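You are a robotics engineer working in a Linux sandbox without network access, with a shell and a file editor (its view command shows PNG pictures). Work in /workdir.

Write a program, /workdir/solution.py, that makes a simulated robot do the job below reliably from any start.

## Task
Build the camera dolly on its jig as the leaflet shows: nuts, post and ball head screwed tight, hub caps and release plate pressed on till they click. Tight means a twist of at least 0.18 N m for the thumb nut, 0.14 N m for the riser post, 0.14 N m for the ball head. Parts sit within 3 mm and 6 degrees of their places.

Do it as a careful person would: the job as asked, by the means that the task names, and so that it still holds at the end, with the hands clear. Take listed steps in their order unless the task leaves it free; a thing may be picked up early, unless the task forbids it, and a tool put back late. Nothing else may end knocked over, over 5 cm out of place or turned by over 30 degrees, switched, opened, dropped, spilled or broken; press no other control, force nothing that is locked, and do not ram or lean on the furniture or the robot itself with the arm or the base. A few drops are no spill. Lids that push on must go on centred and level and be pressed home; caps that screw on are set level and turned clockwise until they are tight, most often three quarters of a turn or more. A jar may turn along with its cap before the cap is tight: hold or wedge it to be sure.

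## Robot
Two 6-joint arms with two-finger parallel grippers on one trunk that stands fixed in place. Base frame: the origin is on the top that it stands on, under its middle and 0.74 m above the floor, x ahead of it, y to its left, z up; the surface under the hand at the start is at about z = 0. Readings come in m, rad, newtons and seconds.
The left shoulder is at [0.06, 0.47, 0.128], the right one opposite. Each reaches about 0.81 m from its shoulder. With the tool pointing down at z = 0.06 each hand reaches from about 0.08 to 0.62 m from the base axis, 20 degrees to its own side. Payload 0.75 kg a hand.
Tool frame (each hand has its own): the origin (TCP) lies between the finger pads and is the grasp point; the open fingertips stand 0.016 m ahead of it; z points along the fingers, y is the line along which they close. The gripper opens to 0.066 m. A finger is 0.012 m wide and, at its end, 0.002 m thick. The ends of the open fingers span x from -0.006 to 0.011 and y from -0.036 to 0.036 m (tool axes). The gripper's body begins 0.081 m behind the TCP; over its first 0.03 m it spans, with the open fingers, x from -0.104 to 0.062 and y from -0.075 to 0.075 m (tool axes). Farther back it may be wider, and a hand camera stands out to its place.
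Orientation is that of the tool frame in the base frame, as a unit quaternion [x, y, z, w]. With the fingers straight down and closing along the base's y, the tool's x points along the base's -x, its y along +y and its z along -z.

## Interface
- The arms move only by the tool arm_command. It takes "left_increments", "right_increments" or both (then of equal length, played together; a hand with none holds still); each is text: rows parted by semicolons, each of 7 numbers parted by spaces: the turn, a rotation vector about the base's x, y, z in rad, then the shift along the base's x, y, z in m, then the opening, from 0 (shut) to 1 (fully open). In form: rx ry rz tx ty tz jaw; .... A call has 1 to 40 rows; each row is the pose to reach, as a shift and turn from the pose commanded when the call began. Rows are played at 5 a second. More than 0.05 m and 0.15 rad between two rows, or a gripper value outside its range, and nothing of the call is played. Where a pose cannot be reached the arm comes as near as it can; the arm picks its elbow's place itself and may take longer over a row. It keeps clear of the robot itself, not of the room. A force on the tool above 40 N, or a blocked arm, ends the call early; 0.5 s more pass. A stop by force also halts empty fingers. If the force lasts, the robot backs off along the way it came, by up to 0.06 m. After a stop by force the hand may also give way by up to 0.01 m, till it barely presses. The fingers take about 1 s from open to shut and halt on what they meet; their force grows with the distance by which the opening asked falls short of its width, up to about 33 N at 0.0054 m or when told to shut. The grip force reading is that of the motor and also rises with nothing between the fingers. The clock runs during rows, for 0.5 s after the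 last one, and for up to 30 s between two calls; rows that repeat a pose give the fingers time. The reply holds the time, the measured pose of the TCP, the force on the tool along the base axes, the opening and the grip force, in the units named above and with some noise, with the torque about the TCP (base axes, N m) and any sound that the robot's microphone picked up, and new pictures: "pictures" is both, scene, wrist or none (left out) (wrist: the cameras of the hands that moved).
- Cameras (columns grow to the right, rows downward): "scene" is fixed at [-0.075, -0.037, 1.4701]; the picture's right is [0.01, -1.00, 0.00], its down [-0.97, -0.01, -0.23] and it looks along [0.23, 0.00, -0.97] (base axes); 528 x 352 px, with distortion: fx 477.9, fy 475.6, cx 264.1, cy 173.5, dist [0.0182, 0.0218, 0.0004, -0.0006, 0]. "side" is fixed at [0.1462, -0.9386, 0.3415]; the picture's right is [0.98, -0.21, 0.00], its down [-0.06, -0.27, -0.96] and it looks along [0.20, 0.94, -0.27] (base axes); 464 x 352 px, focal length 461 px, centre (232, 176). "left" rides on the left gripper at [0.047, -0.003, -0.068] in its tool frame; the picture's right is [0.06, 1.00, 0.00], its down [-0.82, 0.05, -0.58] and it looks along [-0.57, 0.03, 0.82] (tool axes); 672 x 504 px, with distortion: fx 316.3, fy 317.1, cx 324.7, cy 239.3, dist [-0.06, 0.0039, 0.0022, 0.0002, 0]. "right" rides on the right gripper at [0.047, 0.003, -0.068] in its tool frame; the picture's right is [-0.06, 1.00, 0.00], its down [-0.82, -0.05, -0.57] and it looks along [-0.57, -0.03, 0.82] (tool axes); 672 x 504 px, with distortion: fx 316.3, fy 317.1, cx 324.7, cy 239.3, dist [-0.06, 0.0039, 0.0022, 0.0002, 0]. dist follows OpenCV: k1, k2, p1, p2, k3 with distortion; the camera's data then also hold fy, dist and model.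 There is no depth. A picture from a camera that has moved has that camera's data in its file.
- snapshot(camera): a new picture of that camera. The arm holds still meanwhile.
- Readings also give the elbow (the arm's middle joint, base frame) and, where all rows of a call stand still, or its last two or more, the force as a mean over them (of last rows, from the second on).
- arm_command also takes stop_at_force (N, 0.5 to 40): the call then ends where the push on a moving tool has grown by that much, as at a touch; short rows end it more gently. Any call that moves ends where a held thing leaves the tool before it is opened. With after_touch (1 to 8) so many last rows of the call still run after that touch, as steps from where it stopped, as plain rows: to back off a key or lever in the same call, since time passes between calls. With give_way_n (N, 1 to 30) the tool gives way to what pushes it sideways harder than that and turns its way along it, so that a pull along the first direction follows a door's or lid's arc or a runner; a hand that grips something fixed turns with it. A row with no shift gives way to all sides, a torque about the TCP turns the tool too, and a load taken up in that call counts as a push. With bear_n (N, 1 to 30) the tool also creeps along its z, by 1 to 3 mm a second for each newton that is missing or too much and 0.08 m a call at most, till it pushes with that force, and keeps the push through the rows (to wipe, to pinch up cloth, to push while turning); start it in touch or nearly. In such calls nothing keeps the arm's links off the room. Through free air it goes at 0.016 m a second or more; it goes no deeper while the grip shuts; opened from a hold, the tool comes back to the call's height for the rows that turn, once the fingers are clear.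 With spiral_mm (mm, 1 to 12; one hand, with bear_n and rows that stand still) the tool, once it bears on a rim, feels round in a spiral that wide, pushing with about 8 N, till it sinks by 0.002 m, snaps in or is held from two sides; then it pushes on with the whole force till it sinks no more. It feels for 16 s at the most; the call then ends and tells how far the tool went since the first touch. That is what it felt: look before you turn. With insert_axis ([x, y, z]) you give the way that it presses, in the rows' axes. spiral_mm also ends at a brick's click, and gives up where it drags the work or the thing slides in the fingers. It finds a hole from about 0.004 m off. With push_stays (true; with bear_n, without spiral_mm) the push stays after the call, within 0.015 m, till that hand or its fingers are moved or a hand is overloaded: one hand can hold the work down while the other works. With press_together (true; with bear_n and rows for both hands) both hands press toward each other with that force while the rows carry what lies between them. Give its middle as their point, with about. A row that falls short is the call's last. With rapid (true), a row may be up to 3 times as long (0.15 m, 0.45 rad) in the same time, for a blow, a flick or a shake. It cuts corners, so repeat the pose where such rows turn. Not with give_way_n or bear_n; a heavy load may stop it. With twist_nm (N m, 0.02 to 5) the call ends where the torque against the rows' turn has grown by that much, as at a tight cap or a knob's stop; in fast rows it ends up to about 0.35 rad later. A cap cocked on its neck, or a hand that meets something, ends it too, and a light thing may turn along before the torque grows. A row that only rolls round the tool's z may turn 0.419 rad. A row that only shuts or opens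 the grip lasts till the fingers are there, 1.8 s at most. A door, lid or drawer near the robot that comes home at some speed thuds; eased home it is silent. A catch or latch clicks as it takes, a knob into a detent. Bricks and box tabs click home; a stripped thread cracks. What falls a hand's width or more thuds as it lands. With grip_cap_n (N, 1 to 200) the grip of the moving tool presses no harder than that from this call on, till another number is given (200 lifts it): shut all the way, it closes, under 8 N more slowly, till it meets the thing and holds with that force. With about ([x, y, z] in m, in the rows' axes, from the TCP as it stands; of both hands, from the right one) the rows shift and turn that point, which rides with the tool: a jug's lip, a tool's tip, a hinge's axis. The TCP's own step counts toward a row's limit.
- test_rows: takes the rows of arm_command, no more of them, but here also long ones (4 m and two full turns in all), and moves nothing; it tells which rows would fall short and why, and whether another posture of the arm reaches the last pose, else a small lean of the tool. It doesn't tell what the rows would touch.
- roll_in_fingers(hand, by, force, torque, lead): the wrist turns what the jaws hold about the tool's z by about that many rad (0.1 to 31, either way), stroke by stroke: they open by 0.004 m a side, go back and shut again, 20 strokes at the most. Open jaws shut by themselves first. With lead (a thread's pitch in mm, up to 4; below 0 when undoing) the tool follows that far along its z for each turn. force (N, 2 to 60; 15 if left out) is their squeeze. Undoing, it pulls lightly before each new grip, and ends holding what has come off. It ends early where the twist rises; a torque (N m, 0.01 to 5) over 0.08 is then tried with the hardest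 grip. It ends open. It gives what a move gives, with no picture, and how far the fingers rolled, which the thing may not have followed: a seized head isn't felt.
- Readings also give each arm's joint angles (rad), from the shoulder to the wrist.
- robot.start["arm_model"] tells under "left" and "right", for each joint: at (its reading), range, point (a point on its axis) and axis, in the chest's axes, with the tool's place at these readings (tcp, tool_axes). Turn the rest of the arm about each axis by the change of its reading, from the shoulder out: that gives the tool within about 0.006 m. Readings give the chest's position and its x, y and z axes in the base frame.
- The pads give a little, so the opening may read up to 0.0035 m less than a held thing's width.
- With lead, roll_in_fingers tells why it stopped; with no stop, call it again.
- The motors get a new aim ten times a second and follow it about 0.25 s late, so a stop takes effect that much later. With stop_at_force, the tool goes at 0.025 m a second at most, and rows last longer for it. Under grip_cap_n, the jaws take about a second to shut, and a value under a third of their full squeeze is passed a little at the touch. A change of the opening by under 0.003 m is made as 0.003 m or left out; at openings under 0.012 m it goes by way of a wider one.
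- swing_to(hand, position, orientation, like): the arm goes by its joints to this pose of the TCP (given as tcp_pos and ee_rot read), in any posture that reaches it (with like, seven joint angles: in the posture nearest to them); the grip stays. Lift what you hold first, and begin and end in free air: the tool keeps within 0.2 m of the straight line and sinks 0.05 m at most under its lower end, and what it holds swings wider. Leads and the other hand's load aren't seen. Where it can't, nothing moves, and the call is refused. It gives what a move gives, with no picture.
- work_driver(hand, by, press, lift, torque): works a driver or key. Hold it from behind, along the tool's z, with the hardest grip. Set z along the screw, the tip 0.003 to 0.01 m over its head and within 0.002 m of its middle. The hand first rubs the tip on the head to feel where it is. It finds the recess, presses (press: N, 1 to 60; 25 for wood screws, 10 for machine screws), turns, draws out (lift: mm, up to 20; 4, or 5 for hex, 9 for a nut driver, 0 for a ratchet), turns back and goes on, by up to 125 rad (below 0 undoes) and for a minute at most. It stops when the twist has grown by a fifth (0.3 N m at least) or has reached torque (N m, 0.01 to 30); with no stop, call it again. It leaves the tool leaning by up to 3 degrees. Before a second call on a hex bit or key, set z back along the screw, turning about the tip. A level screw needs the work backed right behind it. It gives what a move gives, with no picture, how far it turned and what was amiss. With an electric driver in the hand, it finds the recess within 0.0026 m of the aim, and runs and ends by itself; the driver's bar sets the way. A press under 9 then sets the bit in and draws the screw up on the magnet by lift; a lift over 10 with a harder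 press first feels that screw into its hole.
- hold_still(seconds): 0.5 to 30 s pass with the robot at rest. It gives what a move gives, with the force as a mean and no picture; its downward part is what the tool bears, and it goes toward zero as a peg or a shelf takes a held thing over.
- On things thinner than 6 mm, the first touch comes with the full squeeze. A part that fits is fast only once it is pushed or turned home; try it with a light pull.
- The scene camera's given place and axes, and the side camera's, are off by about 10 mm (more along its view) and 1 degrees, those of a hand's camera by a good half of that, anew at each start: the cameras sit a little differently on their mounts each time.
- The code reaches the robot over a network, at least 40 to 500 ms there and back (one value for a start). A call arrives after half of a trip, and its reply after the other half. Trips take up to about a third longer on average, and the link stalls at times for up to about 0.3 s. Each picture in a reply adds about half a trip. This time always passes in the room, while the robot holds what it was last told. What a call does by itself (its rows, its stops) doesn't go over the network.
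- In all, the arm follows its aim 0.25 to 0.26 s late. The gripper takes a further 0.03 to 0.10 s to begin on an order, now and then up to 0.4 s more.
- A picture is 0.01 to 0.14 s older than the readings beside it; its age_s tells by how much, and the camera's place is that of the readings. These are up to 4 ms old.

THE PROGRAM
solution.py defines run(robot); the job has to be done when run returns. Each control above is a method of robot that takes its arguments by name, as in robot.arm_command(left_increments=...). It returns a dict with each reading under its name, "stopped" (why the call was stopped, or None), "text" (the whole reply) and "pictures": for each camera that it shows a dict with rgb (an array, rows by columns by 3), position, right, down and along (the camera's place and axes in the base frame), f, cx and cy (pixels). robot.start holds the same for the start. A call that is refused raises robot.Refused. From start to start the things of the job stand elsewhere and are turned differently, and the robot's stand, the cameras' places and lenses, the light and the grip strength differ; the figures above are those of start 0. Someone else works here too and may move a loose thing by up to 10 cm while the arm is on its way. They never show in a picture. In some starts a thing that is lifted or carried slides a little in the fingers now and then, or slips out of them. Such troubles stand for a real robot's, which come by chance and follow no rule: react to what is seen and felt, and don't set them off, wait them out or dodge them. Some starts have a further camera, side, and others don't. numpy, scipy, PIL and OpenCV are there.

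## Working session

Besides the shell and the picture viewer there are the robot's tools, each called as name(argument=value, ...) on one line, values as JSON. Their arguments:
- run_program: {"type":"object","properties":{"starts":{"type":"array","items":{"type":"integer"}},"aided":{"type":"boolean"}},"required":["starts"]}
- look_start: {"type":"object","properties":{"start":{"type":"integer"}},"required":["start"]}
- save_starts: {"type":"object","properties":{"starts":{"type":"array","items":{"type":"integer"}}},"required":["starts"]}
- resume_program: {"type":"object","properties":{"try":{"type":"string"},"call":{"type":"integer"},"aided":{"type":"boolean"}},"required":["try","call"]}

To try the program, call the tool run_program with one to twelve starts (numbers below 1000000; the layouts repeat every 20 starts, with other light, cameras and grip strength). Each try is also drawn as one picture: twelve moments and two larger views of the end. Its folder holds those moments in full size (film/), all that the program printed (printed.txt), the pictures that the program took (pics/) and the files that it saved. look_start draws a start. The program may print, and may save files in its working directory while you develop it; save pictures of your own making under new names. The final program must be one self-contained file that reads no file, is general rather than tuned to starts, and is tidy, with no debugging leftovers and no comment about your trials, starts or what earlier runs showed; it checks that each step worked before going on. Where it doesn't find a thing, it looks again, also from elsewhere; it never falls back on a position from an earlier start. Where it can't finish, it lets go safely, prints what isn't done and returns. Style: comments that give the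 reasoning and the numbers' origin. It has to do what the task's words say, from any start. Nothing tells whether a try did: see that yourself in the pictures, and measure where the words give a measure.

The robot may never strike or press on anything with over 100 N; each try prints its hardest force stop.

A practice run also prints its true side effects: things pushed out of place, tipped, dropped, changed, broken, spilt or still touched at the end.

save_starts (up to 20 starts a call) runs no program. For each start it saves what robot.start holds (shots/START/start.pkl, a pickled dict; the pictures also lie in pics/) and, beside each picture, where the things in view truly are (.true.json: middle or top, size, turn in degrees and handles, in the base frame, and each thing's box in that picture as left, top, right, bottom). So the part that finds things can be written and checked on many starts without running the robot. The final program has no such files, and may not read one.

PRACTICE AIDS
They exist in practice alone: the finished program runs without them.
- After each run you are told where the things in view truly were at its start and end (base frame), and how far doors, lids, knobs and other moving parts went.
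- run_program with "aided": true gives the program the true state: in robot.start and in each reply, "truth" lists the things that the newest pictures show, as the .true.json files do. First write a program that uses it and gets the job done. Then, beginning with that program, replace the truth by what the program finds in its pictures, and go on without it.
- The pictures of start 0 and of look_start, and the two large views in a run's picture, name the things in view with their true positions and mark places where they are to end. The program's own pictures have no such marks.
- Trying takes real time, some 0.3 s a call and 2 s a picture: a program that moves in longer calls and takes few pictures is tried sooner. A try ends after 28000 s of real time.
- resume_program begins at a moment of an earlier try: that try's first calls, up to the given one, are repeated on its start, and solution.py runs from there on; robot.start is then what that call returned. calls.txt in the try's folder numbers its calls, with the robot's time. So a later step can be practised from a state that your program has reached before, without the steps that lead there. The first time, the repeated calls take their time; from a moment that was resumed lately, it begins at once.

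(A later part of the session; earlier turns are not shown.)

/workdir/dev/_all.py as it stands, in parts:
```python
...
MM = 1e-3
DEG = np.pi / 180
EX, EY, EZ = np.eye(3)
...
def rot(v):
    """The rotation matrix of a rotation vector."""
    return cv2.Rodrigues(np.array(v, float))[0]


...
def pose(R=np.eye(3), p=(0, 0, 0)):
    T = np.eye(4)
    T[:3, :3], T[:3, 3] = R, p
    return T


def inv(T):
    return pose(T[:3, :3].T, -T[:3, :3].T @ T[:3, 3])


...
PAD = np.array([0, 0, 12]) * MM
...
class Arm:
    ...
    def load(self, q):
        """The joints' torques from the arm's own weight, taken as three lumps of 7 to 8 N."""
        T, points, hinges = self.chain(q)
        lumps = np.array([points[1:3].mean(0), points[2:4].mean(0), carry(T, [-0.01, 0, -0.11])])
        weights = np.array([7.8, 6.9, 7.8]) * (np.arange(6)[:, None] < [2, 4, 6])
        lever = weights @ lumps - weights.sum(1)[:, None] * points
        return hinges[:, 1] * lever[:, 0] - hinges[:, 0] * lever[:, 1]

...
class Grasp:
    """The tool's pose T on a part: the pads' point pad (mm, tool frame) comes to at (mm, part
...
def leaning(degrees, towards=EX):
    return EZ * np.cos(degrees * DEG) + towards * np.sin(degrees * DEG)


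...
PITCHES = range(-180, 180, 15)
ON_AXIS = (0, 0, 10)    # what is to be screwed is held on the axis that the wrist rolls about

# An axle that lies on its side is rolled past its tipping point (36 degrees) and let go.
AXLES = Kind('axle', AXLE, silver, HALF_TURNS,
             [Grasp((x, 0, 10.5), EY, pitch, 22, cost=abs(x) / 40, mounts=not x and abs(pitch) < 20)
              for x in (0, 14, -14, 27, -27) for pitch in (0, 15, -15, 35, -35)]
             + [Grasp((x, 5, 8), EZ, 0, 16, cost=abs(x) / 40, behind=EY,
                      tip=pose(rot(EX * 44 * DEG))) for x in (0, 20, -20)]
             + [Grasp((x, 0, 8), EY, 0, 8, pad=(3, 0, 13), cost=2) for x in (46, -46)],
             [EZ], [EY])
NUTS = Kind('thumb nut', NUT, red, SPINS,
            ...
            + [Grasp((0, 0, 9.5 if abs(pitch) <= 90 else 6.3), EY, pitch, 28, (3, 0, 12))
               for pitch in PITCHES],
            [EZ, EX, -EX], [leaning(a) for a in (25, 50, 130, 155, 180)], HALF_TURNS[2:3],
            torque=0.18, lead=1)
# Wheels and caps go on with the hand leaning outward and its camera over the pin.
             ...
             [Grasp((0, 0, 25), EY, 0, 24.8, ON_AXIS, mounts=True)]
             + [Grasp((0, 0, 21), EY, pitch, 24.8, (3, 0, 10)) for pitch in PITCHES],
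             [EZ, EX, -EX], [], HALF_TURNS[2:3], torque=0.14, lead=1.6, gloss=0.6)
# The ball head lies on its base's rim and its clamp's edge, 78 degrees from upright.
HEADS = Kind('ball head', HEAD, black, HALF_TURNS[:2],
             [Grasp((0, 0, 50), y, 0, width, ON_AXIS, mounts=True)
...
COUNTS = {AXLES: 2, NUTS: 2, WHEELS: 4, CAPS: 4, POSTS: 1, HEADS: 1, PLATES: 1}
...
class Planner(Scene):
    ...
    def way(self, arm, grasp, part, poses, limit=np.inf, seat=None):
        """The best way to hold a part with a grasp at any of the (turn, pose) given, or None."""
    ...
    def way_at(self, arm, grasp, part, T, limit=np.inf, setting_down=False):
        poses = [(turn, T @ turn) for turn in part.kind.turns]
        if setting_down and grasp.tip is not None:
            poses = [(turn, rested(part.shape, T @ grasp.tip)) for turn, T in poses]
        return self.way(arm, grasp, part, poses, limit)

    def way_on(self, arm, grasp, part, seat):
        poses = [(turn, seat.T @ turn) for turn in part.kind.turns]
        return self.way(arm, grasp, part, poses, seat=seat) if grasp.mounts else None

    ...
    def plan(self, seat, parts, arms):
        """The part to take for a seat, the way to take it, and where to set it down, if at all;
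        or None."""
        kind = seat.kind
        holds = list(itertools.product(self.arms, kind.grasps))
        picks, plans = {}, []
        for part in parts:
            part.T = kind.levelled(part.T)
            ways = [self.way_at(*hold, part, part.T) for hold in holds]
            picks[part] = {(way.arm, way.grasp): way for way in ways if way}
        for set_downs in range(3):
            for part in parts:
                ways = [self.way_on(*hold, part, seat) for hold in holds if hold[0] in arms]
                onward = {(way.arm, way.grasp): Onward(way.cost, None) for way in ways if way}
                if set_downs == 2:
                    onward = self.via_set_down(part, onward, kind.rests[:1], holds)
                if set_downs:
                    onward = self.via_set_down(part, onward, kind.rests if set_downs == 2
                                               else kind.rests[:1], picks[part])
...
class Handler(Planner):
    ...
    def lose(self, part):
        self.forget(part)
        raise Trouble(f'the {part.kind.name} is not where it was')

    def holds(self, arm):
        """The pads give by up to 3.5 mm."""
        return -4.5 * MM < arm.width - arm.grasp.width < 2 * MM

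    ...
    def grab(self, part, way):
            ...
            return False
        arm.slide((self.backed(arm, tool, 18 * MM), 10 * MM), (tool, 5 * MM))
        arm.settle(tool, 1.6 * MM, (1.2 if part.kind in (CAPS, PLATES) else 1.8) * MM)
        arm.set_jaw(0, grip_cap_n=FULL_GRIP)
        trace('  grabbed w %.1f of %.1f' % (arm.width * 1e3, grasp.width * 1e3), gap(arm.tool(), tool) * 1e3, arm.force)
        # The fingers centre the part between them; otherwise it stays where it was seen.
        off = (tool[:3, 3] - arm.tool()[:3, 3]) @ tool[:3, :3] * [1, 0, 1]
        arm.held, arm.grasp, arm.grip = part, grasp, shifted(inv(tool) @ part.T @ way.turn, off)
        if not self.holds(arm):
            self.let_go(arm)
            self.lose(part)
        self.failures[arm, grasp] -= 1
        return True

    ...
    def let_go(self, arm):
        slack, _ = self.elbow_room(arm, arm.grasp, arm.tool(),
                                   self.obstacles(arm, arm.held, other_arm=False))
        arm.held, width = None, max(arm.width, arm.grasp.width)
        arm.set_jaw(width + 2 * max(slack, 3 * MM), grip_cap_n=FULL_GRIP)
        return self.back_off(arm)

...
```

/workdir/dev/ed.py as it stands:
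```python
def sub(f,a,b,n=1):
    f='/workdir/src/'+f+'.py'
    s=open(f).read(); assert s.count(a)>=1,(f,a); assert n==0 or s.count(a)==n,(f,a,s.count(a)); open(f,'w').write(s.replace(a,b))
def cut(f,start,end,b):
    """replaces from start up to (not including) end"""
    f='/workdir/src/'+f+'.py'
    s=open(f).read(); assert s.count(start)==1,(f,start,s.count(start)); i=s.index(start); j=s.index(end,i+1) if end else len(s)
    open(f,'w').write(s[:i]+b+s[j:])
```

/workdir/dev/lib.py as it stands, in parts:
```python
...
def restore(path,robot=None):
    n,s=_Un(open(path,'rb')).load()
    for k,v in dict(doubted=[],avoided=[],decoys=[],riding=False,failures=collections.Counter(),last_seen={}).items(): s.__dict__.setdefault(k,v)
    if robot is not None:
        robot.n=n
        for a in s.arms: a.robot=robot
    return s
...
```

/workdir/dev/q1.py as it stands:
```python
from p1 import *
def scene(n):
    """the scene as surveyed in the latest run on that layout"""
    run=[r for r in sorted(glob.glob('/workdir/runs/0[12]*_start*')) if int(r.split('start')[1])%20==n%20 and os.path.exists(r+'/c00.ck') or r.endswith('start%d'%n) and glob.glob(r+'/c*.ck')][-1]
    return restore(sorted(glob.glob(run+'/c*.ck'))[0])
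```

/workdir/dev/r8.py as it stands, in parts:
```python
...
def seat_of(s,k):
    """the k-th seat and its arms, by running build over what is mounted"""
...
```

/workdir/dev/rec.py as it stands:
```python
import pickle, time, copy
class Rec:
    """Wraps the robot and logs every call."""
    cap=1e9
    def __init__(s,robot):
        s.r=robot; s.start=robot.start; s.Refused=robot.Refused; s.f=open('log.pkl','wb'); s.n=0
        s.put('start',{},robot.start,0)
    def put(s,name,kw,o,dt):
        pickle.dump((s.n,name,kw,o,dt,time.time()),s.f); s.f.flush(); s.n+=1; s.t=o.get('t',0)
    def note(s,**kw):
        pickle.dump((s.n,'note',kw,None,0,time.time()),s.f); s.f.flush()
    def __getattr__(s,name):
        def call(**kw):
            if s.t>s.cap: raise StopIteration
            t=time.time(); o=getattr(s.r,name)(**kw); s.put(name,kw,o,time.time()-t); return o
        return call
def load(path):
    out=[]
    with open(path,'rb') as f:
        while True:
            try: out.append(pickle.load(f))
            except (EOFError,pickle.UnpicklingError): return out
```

```bash
cd /workdir/dev; cat > /tmp/e.py <<'EOF'
from ed import *
sub('h_plan','''    def way_on(self, arm, grasp, part, seat):''','''    def way_askew(self, arm, grasp, part):
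        """A way to take a part that lies too close to something to be taken squarely. The hand
        leans aside, a finger 3 mm lower than otherwise; the part tips into line as they close."""
        lean = EX * np.arcsin(min(6 * MM / grasp.width, 0.4))
        tips = [grasp.T @ pose(R, PAD - R @ PAD) @ inv(grasp.T) for R in (rot(lean), rot(-lean))]
        turns = [turn @ tip for turn in part.kind.turns for tip in tips]
        return self.way(arm, grasp, part, [(turn, part.T @ turn) for turn in turns])

    def way_on(self, arm, grasp, part, seat):''')
sub('h_plan','''            ways = [self.way_at(*hold, part, part.T) for hold in holds]
            picks[part]''','''            ways = [self.way_at(*hold, part, part.T) for hold in holds]
            ways = ways if any(ways) else [self.way_askew(*hold, part) for hold in holds]
            picks[part]''')
EOF
PYTHONPATH=. python3 /tmp/e.py
cat > r13.py <<'EOF'
import sys; files=sys.argv[1:]; sys.argv=['',"0","0","0"]
exec(open('r8.py').read().split('tally=')[0])
lib.trace=lambda *a: print('    ',*a)
for f in files:
  for run,k,i,T in pickle.load(open(f,'rb')):
    s=restore(run+'/c%02d.ck'%k); seat,arms=seat_of(s,k); part=s.parts[i]; part.T=T; t=time.process_time()
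    plan=s.plan(seat,[part],arms); print(run[-12:],k,part.kind.name,part.middle*1e3,plan is not None,'%.0f s'%(time.process_time()-t),flush=True)
EOF
python3 r11.py | tail -2; python3 r13.py cases1.pkl cases2.pkl
```

```text
plan axle 1 10.6 left pick 1.3 slack 5.0 tilt 22 [173.00 117.00  11.00] [-118.00   55.00   11.00]
True 1.0691512600000002
/023_start37 1 axle [ 16.01 172.64  22.00] False 5 s
/021_start29 12 riser post [-39.81  67.28  23.40] False 16 s
s/023_start1 2 thumb nut [16.20 51.68 25.40] False 26 s
/021_start21 9 hub cap [ 43.01 -42.71  19.15] False 22 s
     plan axle 1 11.3 left pick 3.8 slack 5.0 tilt 24 [180.62  44.69  11.00] [-118.00   55.00   11.00]
/021_start22 0 axle [180.62  44.69  11.00] True 1 s
/023_start56 9 hub cap [45.27 37.99 19.15] False 18 s
```

```bash
cd /workdir/dev; cat > /tmp/e.py <<'EOF'
from ed import *
sub('f_kind','''# An axle that lies on its side is rolled past its tipping point (36 degrees) and let go.
AXLES''','''# An axle that lies on its side is rolled past its tipping point (36 degrees) and let go.
ON_SIDE = dict(behind=EY, tip=pose(rot(EX * 44 * DEG)))
AXLES''')
sub('f_kind','''             + [Grasp((x, 5, 8), EZ, 0, 16, cost=abs(x) / 40, behind=EY,
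                      tip=pose(rot(EX * 44 * DEG))) for x in (0, 20, -20)]
             + [Grasp((x, 0, 8), EY, 0, 8, pad=(3, 0, 13), cost=2) for x in (46, -46)],
''','''             + [Grasp((x, 5, 8), EZ, 0, 16, cost=abs(x) / 40, **ON_SIDE) for x in (0, 20, -20)]
             + [Grasp((x, 0, 8), EY, 0, 8, (3, 0, 13), 2) for x in (46, -46)]
             + [Grasp((x, 0, 8), EZ, 0, 8, (3, 0, 13), RESORT, **ON_SIDE) for x in (46, -46)],
''')
sub('f_kind','''ON_AXIS = (0, 0, 10) ''','''RESORT = 12             # the cost of a poor hold, meant for a part that has fallen into a corner
ON_AXIS = (0, 0, 10) ''')
sub('f_kind','''               for pitch in PITCHES],
            [EZ, EX, -EX], [leaning(a)''','''               for pitch in PITCHES]
            + [Grasp((5, 0, 7), EZ * s, 0, 14, cost=RESORT, behind=EX) for s in (1, -1)],
            [EZ, EX, -EX], [leaning(a)''')
sub('f_kind','''(3, 0, 10)) for pitch in PITCHES],
             [EZ, EX, -EX], [], HALF''','''(3, 0, 10)) for pitch in PITCHES]
             + [Grasp((0, 0, z), EY, pitch * s, 24.8, (3, 0, 12), RESORT) for s in (1, -1)
                for z, pitch in ((31, 50), (31, 90), (5, 90), (5, 130))],
             [EZ, EX, -EX], [], HALF''')
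EOF
PYTHONPATH=. python3 /tmp/e.py; python3 -c "
from lib import *
print([(k.name,len(k.grasps),sum(g.cost==RESORT for g in k.grasps)) for k in COUNTS])"; python3 r13.py cases1.pkl
```

```text
[('axle', 32, 2), ('thumb nut', 27, 2), ('wheel', 12, 0), ('hub cap', 26, 0), ('riser post', 33, 8), ('ball head', 122, 0), ('release plate', 49, 0)]
     plan axle 1 33.9 left pick 12.1 slack 5.0 tilt 0 [ 16.01 172.64  22.00] [-118.00   55.00   11.00]
/023_start37 1 axle [ 16.01 172.64  22.00] True 5 s
     plan riser post 2 38.8 left pick 17.3 slack 2.0 tilt 30 [-39.81  67.28  23.40] [-0.00 83.00 23.40]
/021_start29 12 riser post [-39.81  67.28  23.40] True 21 s
     plan thumb nut 2 39.9 left pick 18.1 slack 3.5 tilt 37 [16.20 51.68 25.40] [-35.00 115.00  25.40]
s/023_start1 2 thumb nut [16.20 51.68 25.40] True 25 s
```

```bash
cd /workdir/dev; cat > /tmp/e.py <<'EOF'
from ed import *
sub('i_build','''        if not self.holds(arm):
            self.let_go(arm)
            self.lose(part)
''','''        if not self.holds(arm):
            self.doubted.append(part.middle)
            self.let_go(arm)
            self.lose(part)
''')
EOF
PYTHONPATH=. python3 /tmp/e.py; cat mk.py; (python3 r12.py 3 400 "[0,1,2,3,12,13,14]" > /tmp/a1.txt 2>&1 &) ; python3 r12.py 4 400 "[0,1,2,3,4,6,8,9,10,11,12]" > /tmp/a2.txt 2>&1; sleep 25; cat /tmp/a1.txt /tmp/a2.txt
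```

```text
"""mk.py [out]: the self-contained program, without the development hooks"""
import ast,glob,sys,builtins
src=''.join(open(f).read() for f in sorted(glob.glob('/workdir/src/[a-y]_*.py')))
lines=src.split('\n'); drop=set()
for node in ast.walk(ast.parse(src)):
    hook=isinstance(node,ast.Expr) and isinstance(node.value,ast.Call) and getattr(node.value.func,'id','') in ('trace','picture_of','note')
    hook|=isinstance(node,ast.Assign) and ast.unparse(node)=='first = best.score'
    if hook: drop|=set(range(node.lineno-1,node.end_lineno))
out='\n'.join(l for i,l in enumerate(lines) if i not in drop)
tree=ast.parse(out)
for i,l in enumerate(out.split('\n')):
    if len(l)>100 or l!=l.rstrip(): print('long',i+1,len(l),l[:60])
stores={n.id for n in ast.walk(tree) if isinstance(n,ast.Name) and isinstance(n.ctx,ast.Store)}|{n.name for n in ast.walk(tree) if isinstance(n,(ast.FunctionDef,ast.ClassDef))}
known=stores|{n.arg for n in ast.walk(tree) if isinstance(n,ast.arg)}|{(n.asname or n.name) for n in ast.walk(tree) if isinstance(n,ast.alias)}|{n.name for n in ast.walk(tree) if isinstance(n,ast.ExceptHandler)}|set(dir(builtins))
loads={n.id for n in ast.walk(tree) if isinstance(n,ast.Name) and isinstance(n.ctx,ast.Load)}
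attrs={n.attr for n in ast.walk(tree) if isinstance(n,ast.Attribute) and isinstance(n.ctx,ast.Load)}
print('undefined',loads-known,'unused',{n for n in stores-loads-attrs if not n.startswith('_')},'unread attrs',{n.attr for n in ast.walk(tree) if isinstance(n,ast.Attribute) and isinstance(n.ctx,ast.Store)}-attrs)
open(sys.argv[1] if len(sys.argv)>1 else '/workdir/dev/final.py','w').write(out); print(len(out.split('\n')),'lines')
/023_start29 14 release plate [18.00 67.00 31.00] [-0.81 -0.59  0.00] [-0.00 -0.00 -1.00] (9, 'WHEEL') picks 0
{'axle': (0, 10), 'riser post': (0, 13), 'thumb nut': (0, 20), 'ball head': (0, 8), 'release plate': (1, 5)}
{'riser post': (0, 10), 'hub cap': (0, 34), 'wheel': (0, 15), 'axle': (0, 12), 'thumb nut': (0, 10)}
```

```bash
cd /workdir/dev; python3 mk.py /workdir/solution.py; python3 d1.py 3 2>&1 | tail -5; diff sol_027.py ../solution.py
```

```text
undefined set() unused {'run'} unread attrs set()
2384 lines
917.699999999998 512 27.108355715
1030a1031
> RESORT = 12             # the cost of a poor hold, meant for a part that has fallen into a corner
1033a1035
> ON_SIDE = dict(behind=EY, tip=pose(rot(EX * 44 * DEG)))
1037,1039c1039,1041
<              + [Grasp((x, 5, 8), EZ, 0, 16, cost=abs(x) / 40, behind=EY,
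<                       tip=pose(rot(EX * 44 * DEG))) for x in (0, 20, -20)]
<              + [Grasp((x, 0, 8), EY, 0, 8, pad=(3, 0, 13), cost=2) for x in (46, -46)],
---
>              + [Grasp((x, 5, 8), EZ, 0, 16, cost=abs(x) / 40, **ON_SIDE) for x in (0, 20, -20)]
>              + [Grasp((x, 0, 8), EY, 0, 8, (3, 0, 13), 2) for x in (46, -46)]
>              + [Grasp((x, 0, 8), EZ, 0, 8, (3, 0, 13), RESORT, **ON_SIDE) for x in (46, -46)],
1044c1046,1047
<                for pitch in PITCHES],
---
>                for pitch in PITCHES]
>             + [Grasp((5, 0, 7), EZ * s, 0, 14, cost=RESORT, behind=EX) for s in (1, -1)],
1059c1062,1064
<              + [Grasp((0, 0, 21), EY, pitch, 24.8, (3, 0, 10)) for pitch in PITCHES],
---
>              + [Grasp((0, 0, 21), EY, pitch, 24.8, (3, 0, 10)) for pitch in PITCHES]
>              + [Grasp((0, 0, z), EY, pitch * s, 24.8, (3, 0, 12), RESORT) for s in (1, -1)
>                 for z, pitch in ((31, 50), (31, 90), (5, 90), (5, 130))],
1664a1670,1677
>     def way_askew(self, arm, grasp, part):
>         """A way to take a part that lies too close to something to be taken squarely. The hand
>         leans aside, a finger 3 mm lower than otherwise; the part tips into line as they close."""
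>         lean = EX * np.arcsin(min(6 * MM / grasp.width, 0.4))
>         tips = [grasp.T @ pose(R, PAD - R @ PAD) @ inv(grasp.T) for R in (rot(lean), rot(-lean))]
>         turns = [turn @ tip for turn in part.kind.turns for tip in tips]
>         return self.way(arm, grasp, part, [(turn, part.T @ turn) for turn in turns])
> 
1716a1730
>             ways = ways if any(ways) else [self.way_askew(*hold, part) for hold in holds]
1866a1881
>             self.doubted.append(part.middle)
```

run_program(starts=[87])

```text
start 87: the program ran to its end; ended at 1333 s after 564 calls; force stops 0; side effects: none; picture: runs/028_start87/film.png
truly, at the start (base frame, m): dolly axle middle [0.445, 0.175, 0.019], turned 125.0 degrees; skate wheel middle [0.32, 0.225, 0.037], turned 0.0 degrees; skate wheel middle [0.32, -0.075, 0.037], turned 0.0 degrees; dolly axle middle [0.415, -0.115, 0.019], turned -90.0 degrees; skate wheel middle [0.32, 0.295, 0.037], turned 0.0 degrees; skate wheel middle [0.32, -0.145, 0.037], turned 0.0 degrees; thumb nut middle [0.231, 0.335, 0.018], turned -102.0 degrees; hub cap middle [0.235, 0.225, 0.019], turned 19.0 degrees; hub cap middle [0.235, -0.075, 0.019], turned 19.0 degrees; thumb nut middle [0.289, -0.302, 0.018], turned -117.0 degrees; hub cap middle [0.235, 0.295, 0.019], turned 19.0 degrees; hub cap middle [0.235, -0.145, 0.019], turned 19.0 degrees; riser post middle [0.369, 0.439, 0.024], turned 135.0 degrees; ball head middle [0.47, -0.267, 0.028], turned 18.0 degrees; release plate middle [0.15, -0.164, 0.013], turned -58.0 degrees; dolly deck middle [0.315, 0.075, 0.051], turned -90.0 degrees
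truly, at the end (base frame, m): dolly axle middle [0.383, 0.075, 0.05], turned 90.0 degrees; skate wheel middle [0.383, 0.121, 0.049], turned 0.0 degrees; skate wheel middle [0.247, 0.03, 0.05], turned 0.0 degrees; dolly axle middle [0.247, 0.076, 0.05], turned -90.0 degrees; skate wheel middle [0.246, 0.123, 0.049], turned -180.0 degrees; skate wheel middle [0.383, 0.028, 0.049], turned 0.0 degrees; thumb nut middle [0.383, 0.076, 0.065], turned 28.0 degrees; hub cap middle [0.383, 0.142, 0.05], turned 180.0 degrees; hub cap middle [0.247, 0.01, 0.05], turned 179.0 degrees; thumb nut middle [0.247, 0.076, 0.065], turned 47.0 degrees; hub cap middle [0.246, 0.143, 0.05], turned 179.0 degrees; riser post middle [0.315, 0.076, 0.067], turned 165.0 degrees; ball head middle [0.315, 0.076, 0.11], turned -90.0 degrees; release plate middle [0.315, 0.076, 0.142], turned 90.0 degrees; white plug middle [0.319, -0.405, 0.006], turned -179.0 degrees; red plug middle [0.311, 0.545, 0.007], turned -2.0 degrees
ball head: the ball head is not where it was
```

```bash
cd /workdir/runs/028_start87; cat printed.txt; ls -la --time-style=full-iso . | head; ls -la --time-style=full-iso pics | sed -n '4,6p;$p'; ls -la --time-style=full-iso ../027_start93 ../027_start79 | head -20
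```

```text
ball head: the ball head is not where it was
total 1596
drwxr-xr-x   4 agent agent    4096 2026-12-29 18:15:11.639160894 +0000 .
drwxr-xr-x 148 agent agent    4096 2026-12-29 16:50:57.435387872 +0000 ..
-rw-r--r--   1 agent agent   13220 1970-01-01 00:00:00.000000000 +0000 calls.txt
drwxr-xr-x   2 agent agent    4096 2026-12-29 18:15:11.587160896 +0000 film
-rw-r--r--   1 agent agent 1469551 1970-01-01 00:00:00.000000000 +0000 film.png
drwxr-xr-x   2 agent agent    4096 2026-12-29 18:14:04.706873200 +0000 pics
-rw-r--r--   1 agent agent      45 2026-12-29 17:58:50.847204940 +0000 printed.txt
-rw-r--r--   1 agent agent  123330 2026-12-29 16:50:57.443235599 +0000 solution.py
-rw-r--r-- 1 agent agent    273 1970-01-01 00:00:00.000000000 +0000 000_left.json
-rw-r--r-- 1 agent agent 510650 1970-01-01 00:00:00.000000000 +0000 000_left.png
-rw-r--r-- 1 agent agent    273 1970-01-01 00:00:00.000000000 +0000 000_right.json
-rw-r--r-- 1 agent agent 509515 1970-01-01 00:00:00.000000000 +0000 615_left.png
../027_start79:
total 1656
drwxr-xr-x   4 agent agent    4096 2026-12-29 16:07:17.411505535 +0000 .
drwxr-xr-x 148 agent agent    4096 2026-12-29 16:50:57.435387872 +0000 ..
-rw-r--r--   1 agent agent   12392 1970-01-01 00:00:00.000000000 +0000 calls.txt
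drwxr-xr-x   2 agent agent    4096 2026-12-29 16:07:17.319505539 +0000 film
-rw-r--r--   1 agent agent 1538670 1970-01-01 00:00:00.000000000 +0000 film.png
drwxr-xr-x   2 agent agent    4096 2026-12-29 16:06:24.985139799 +0000 pics
-rw-r--r--   1 agent agent       0 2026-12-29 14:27:26.491644518 +0000 printed.txt
-rw-r--r--   1 agent agent  122198 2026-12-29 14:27:25.898615444 +0000 solution.py

../027_start93:
total 1444
drwxr-xr-x   4 agent agent    4096 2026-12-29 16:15:40.771482929 +0000 .
drwxr-xr-x 148 agent agent    4096 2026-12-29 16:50:57.435387872 +0000 ..
-rw-r--r--   1 agent agent   13345 1970-01-01 00:00:00.000000000 +0000 calls.txt
drwxr-xr-x   2 agent agent    4096 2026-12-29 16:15:40.711482932 +0000 film
-rw-r--r--   1 agent agent 1316784 1970-01-01 00:00:00.000000000 +0000 film.png
drwxr-xr-x   2 agent agent    4096 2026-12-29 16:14:33.454251584 +0000 pics
-rw-r--r--   1 agent agent      35 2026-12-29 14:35:40.739752384 +0000 printed.txt
```

View /workdir/runs/028_start87/film.png

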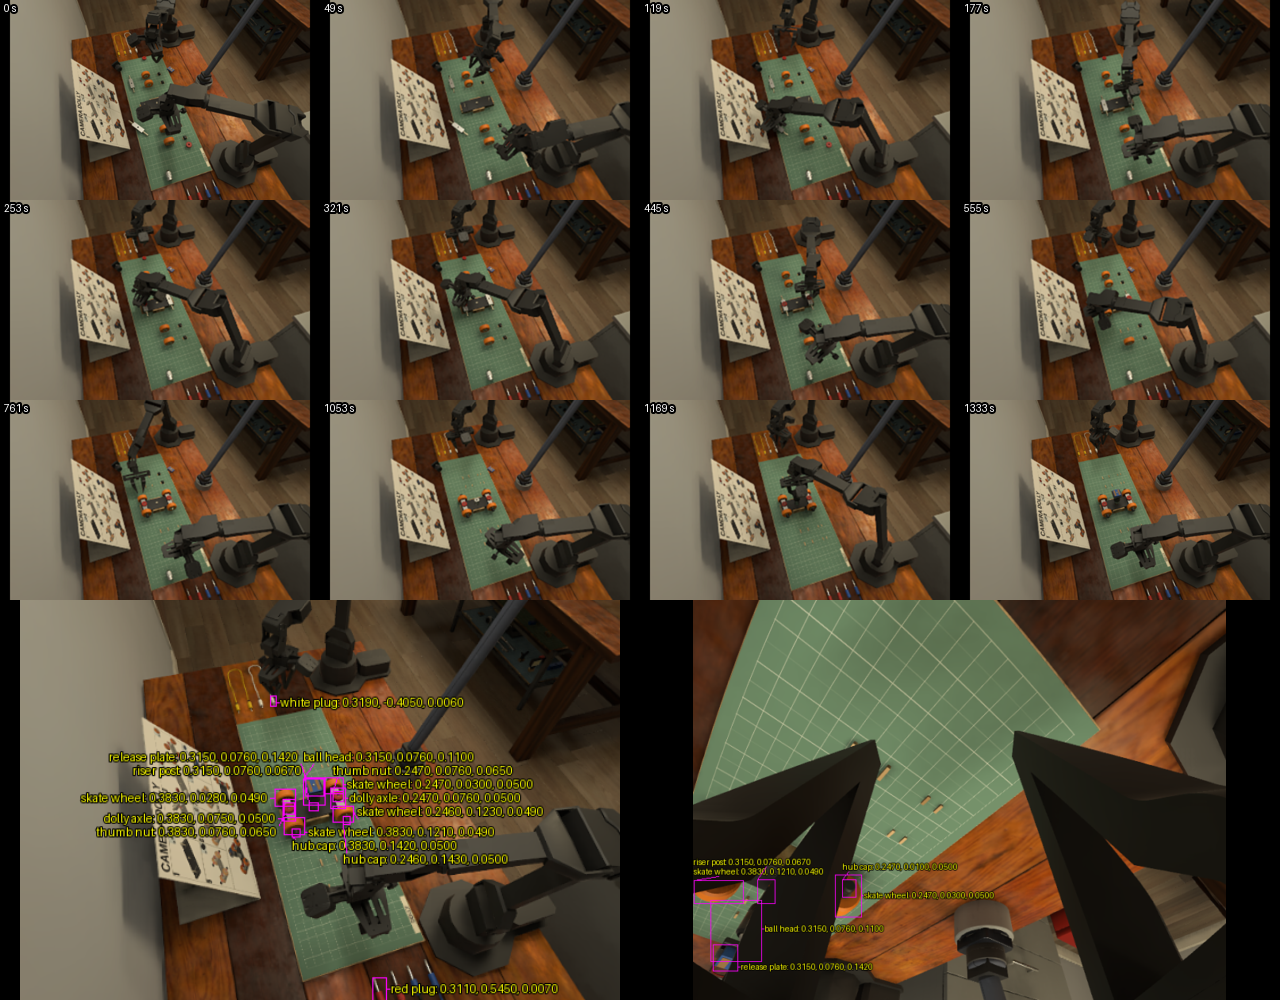

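```bash
cd /workdir; cp -r src src_028; cp solution.py dev/sol_028.py
```

```text
(no output)
```

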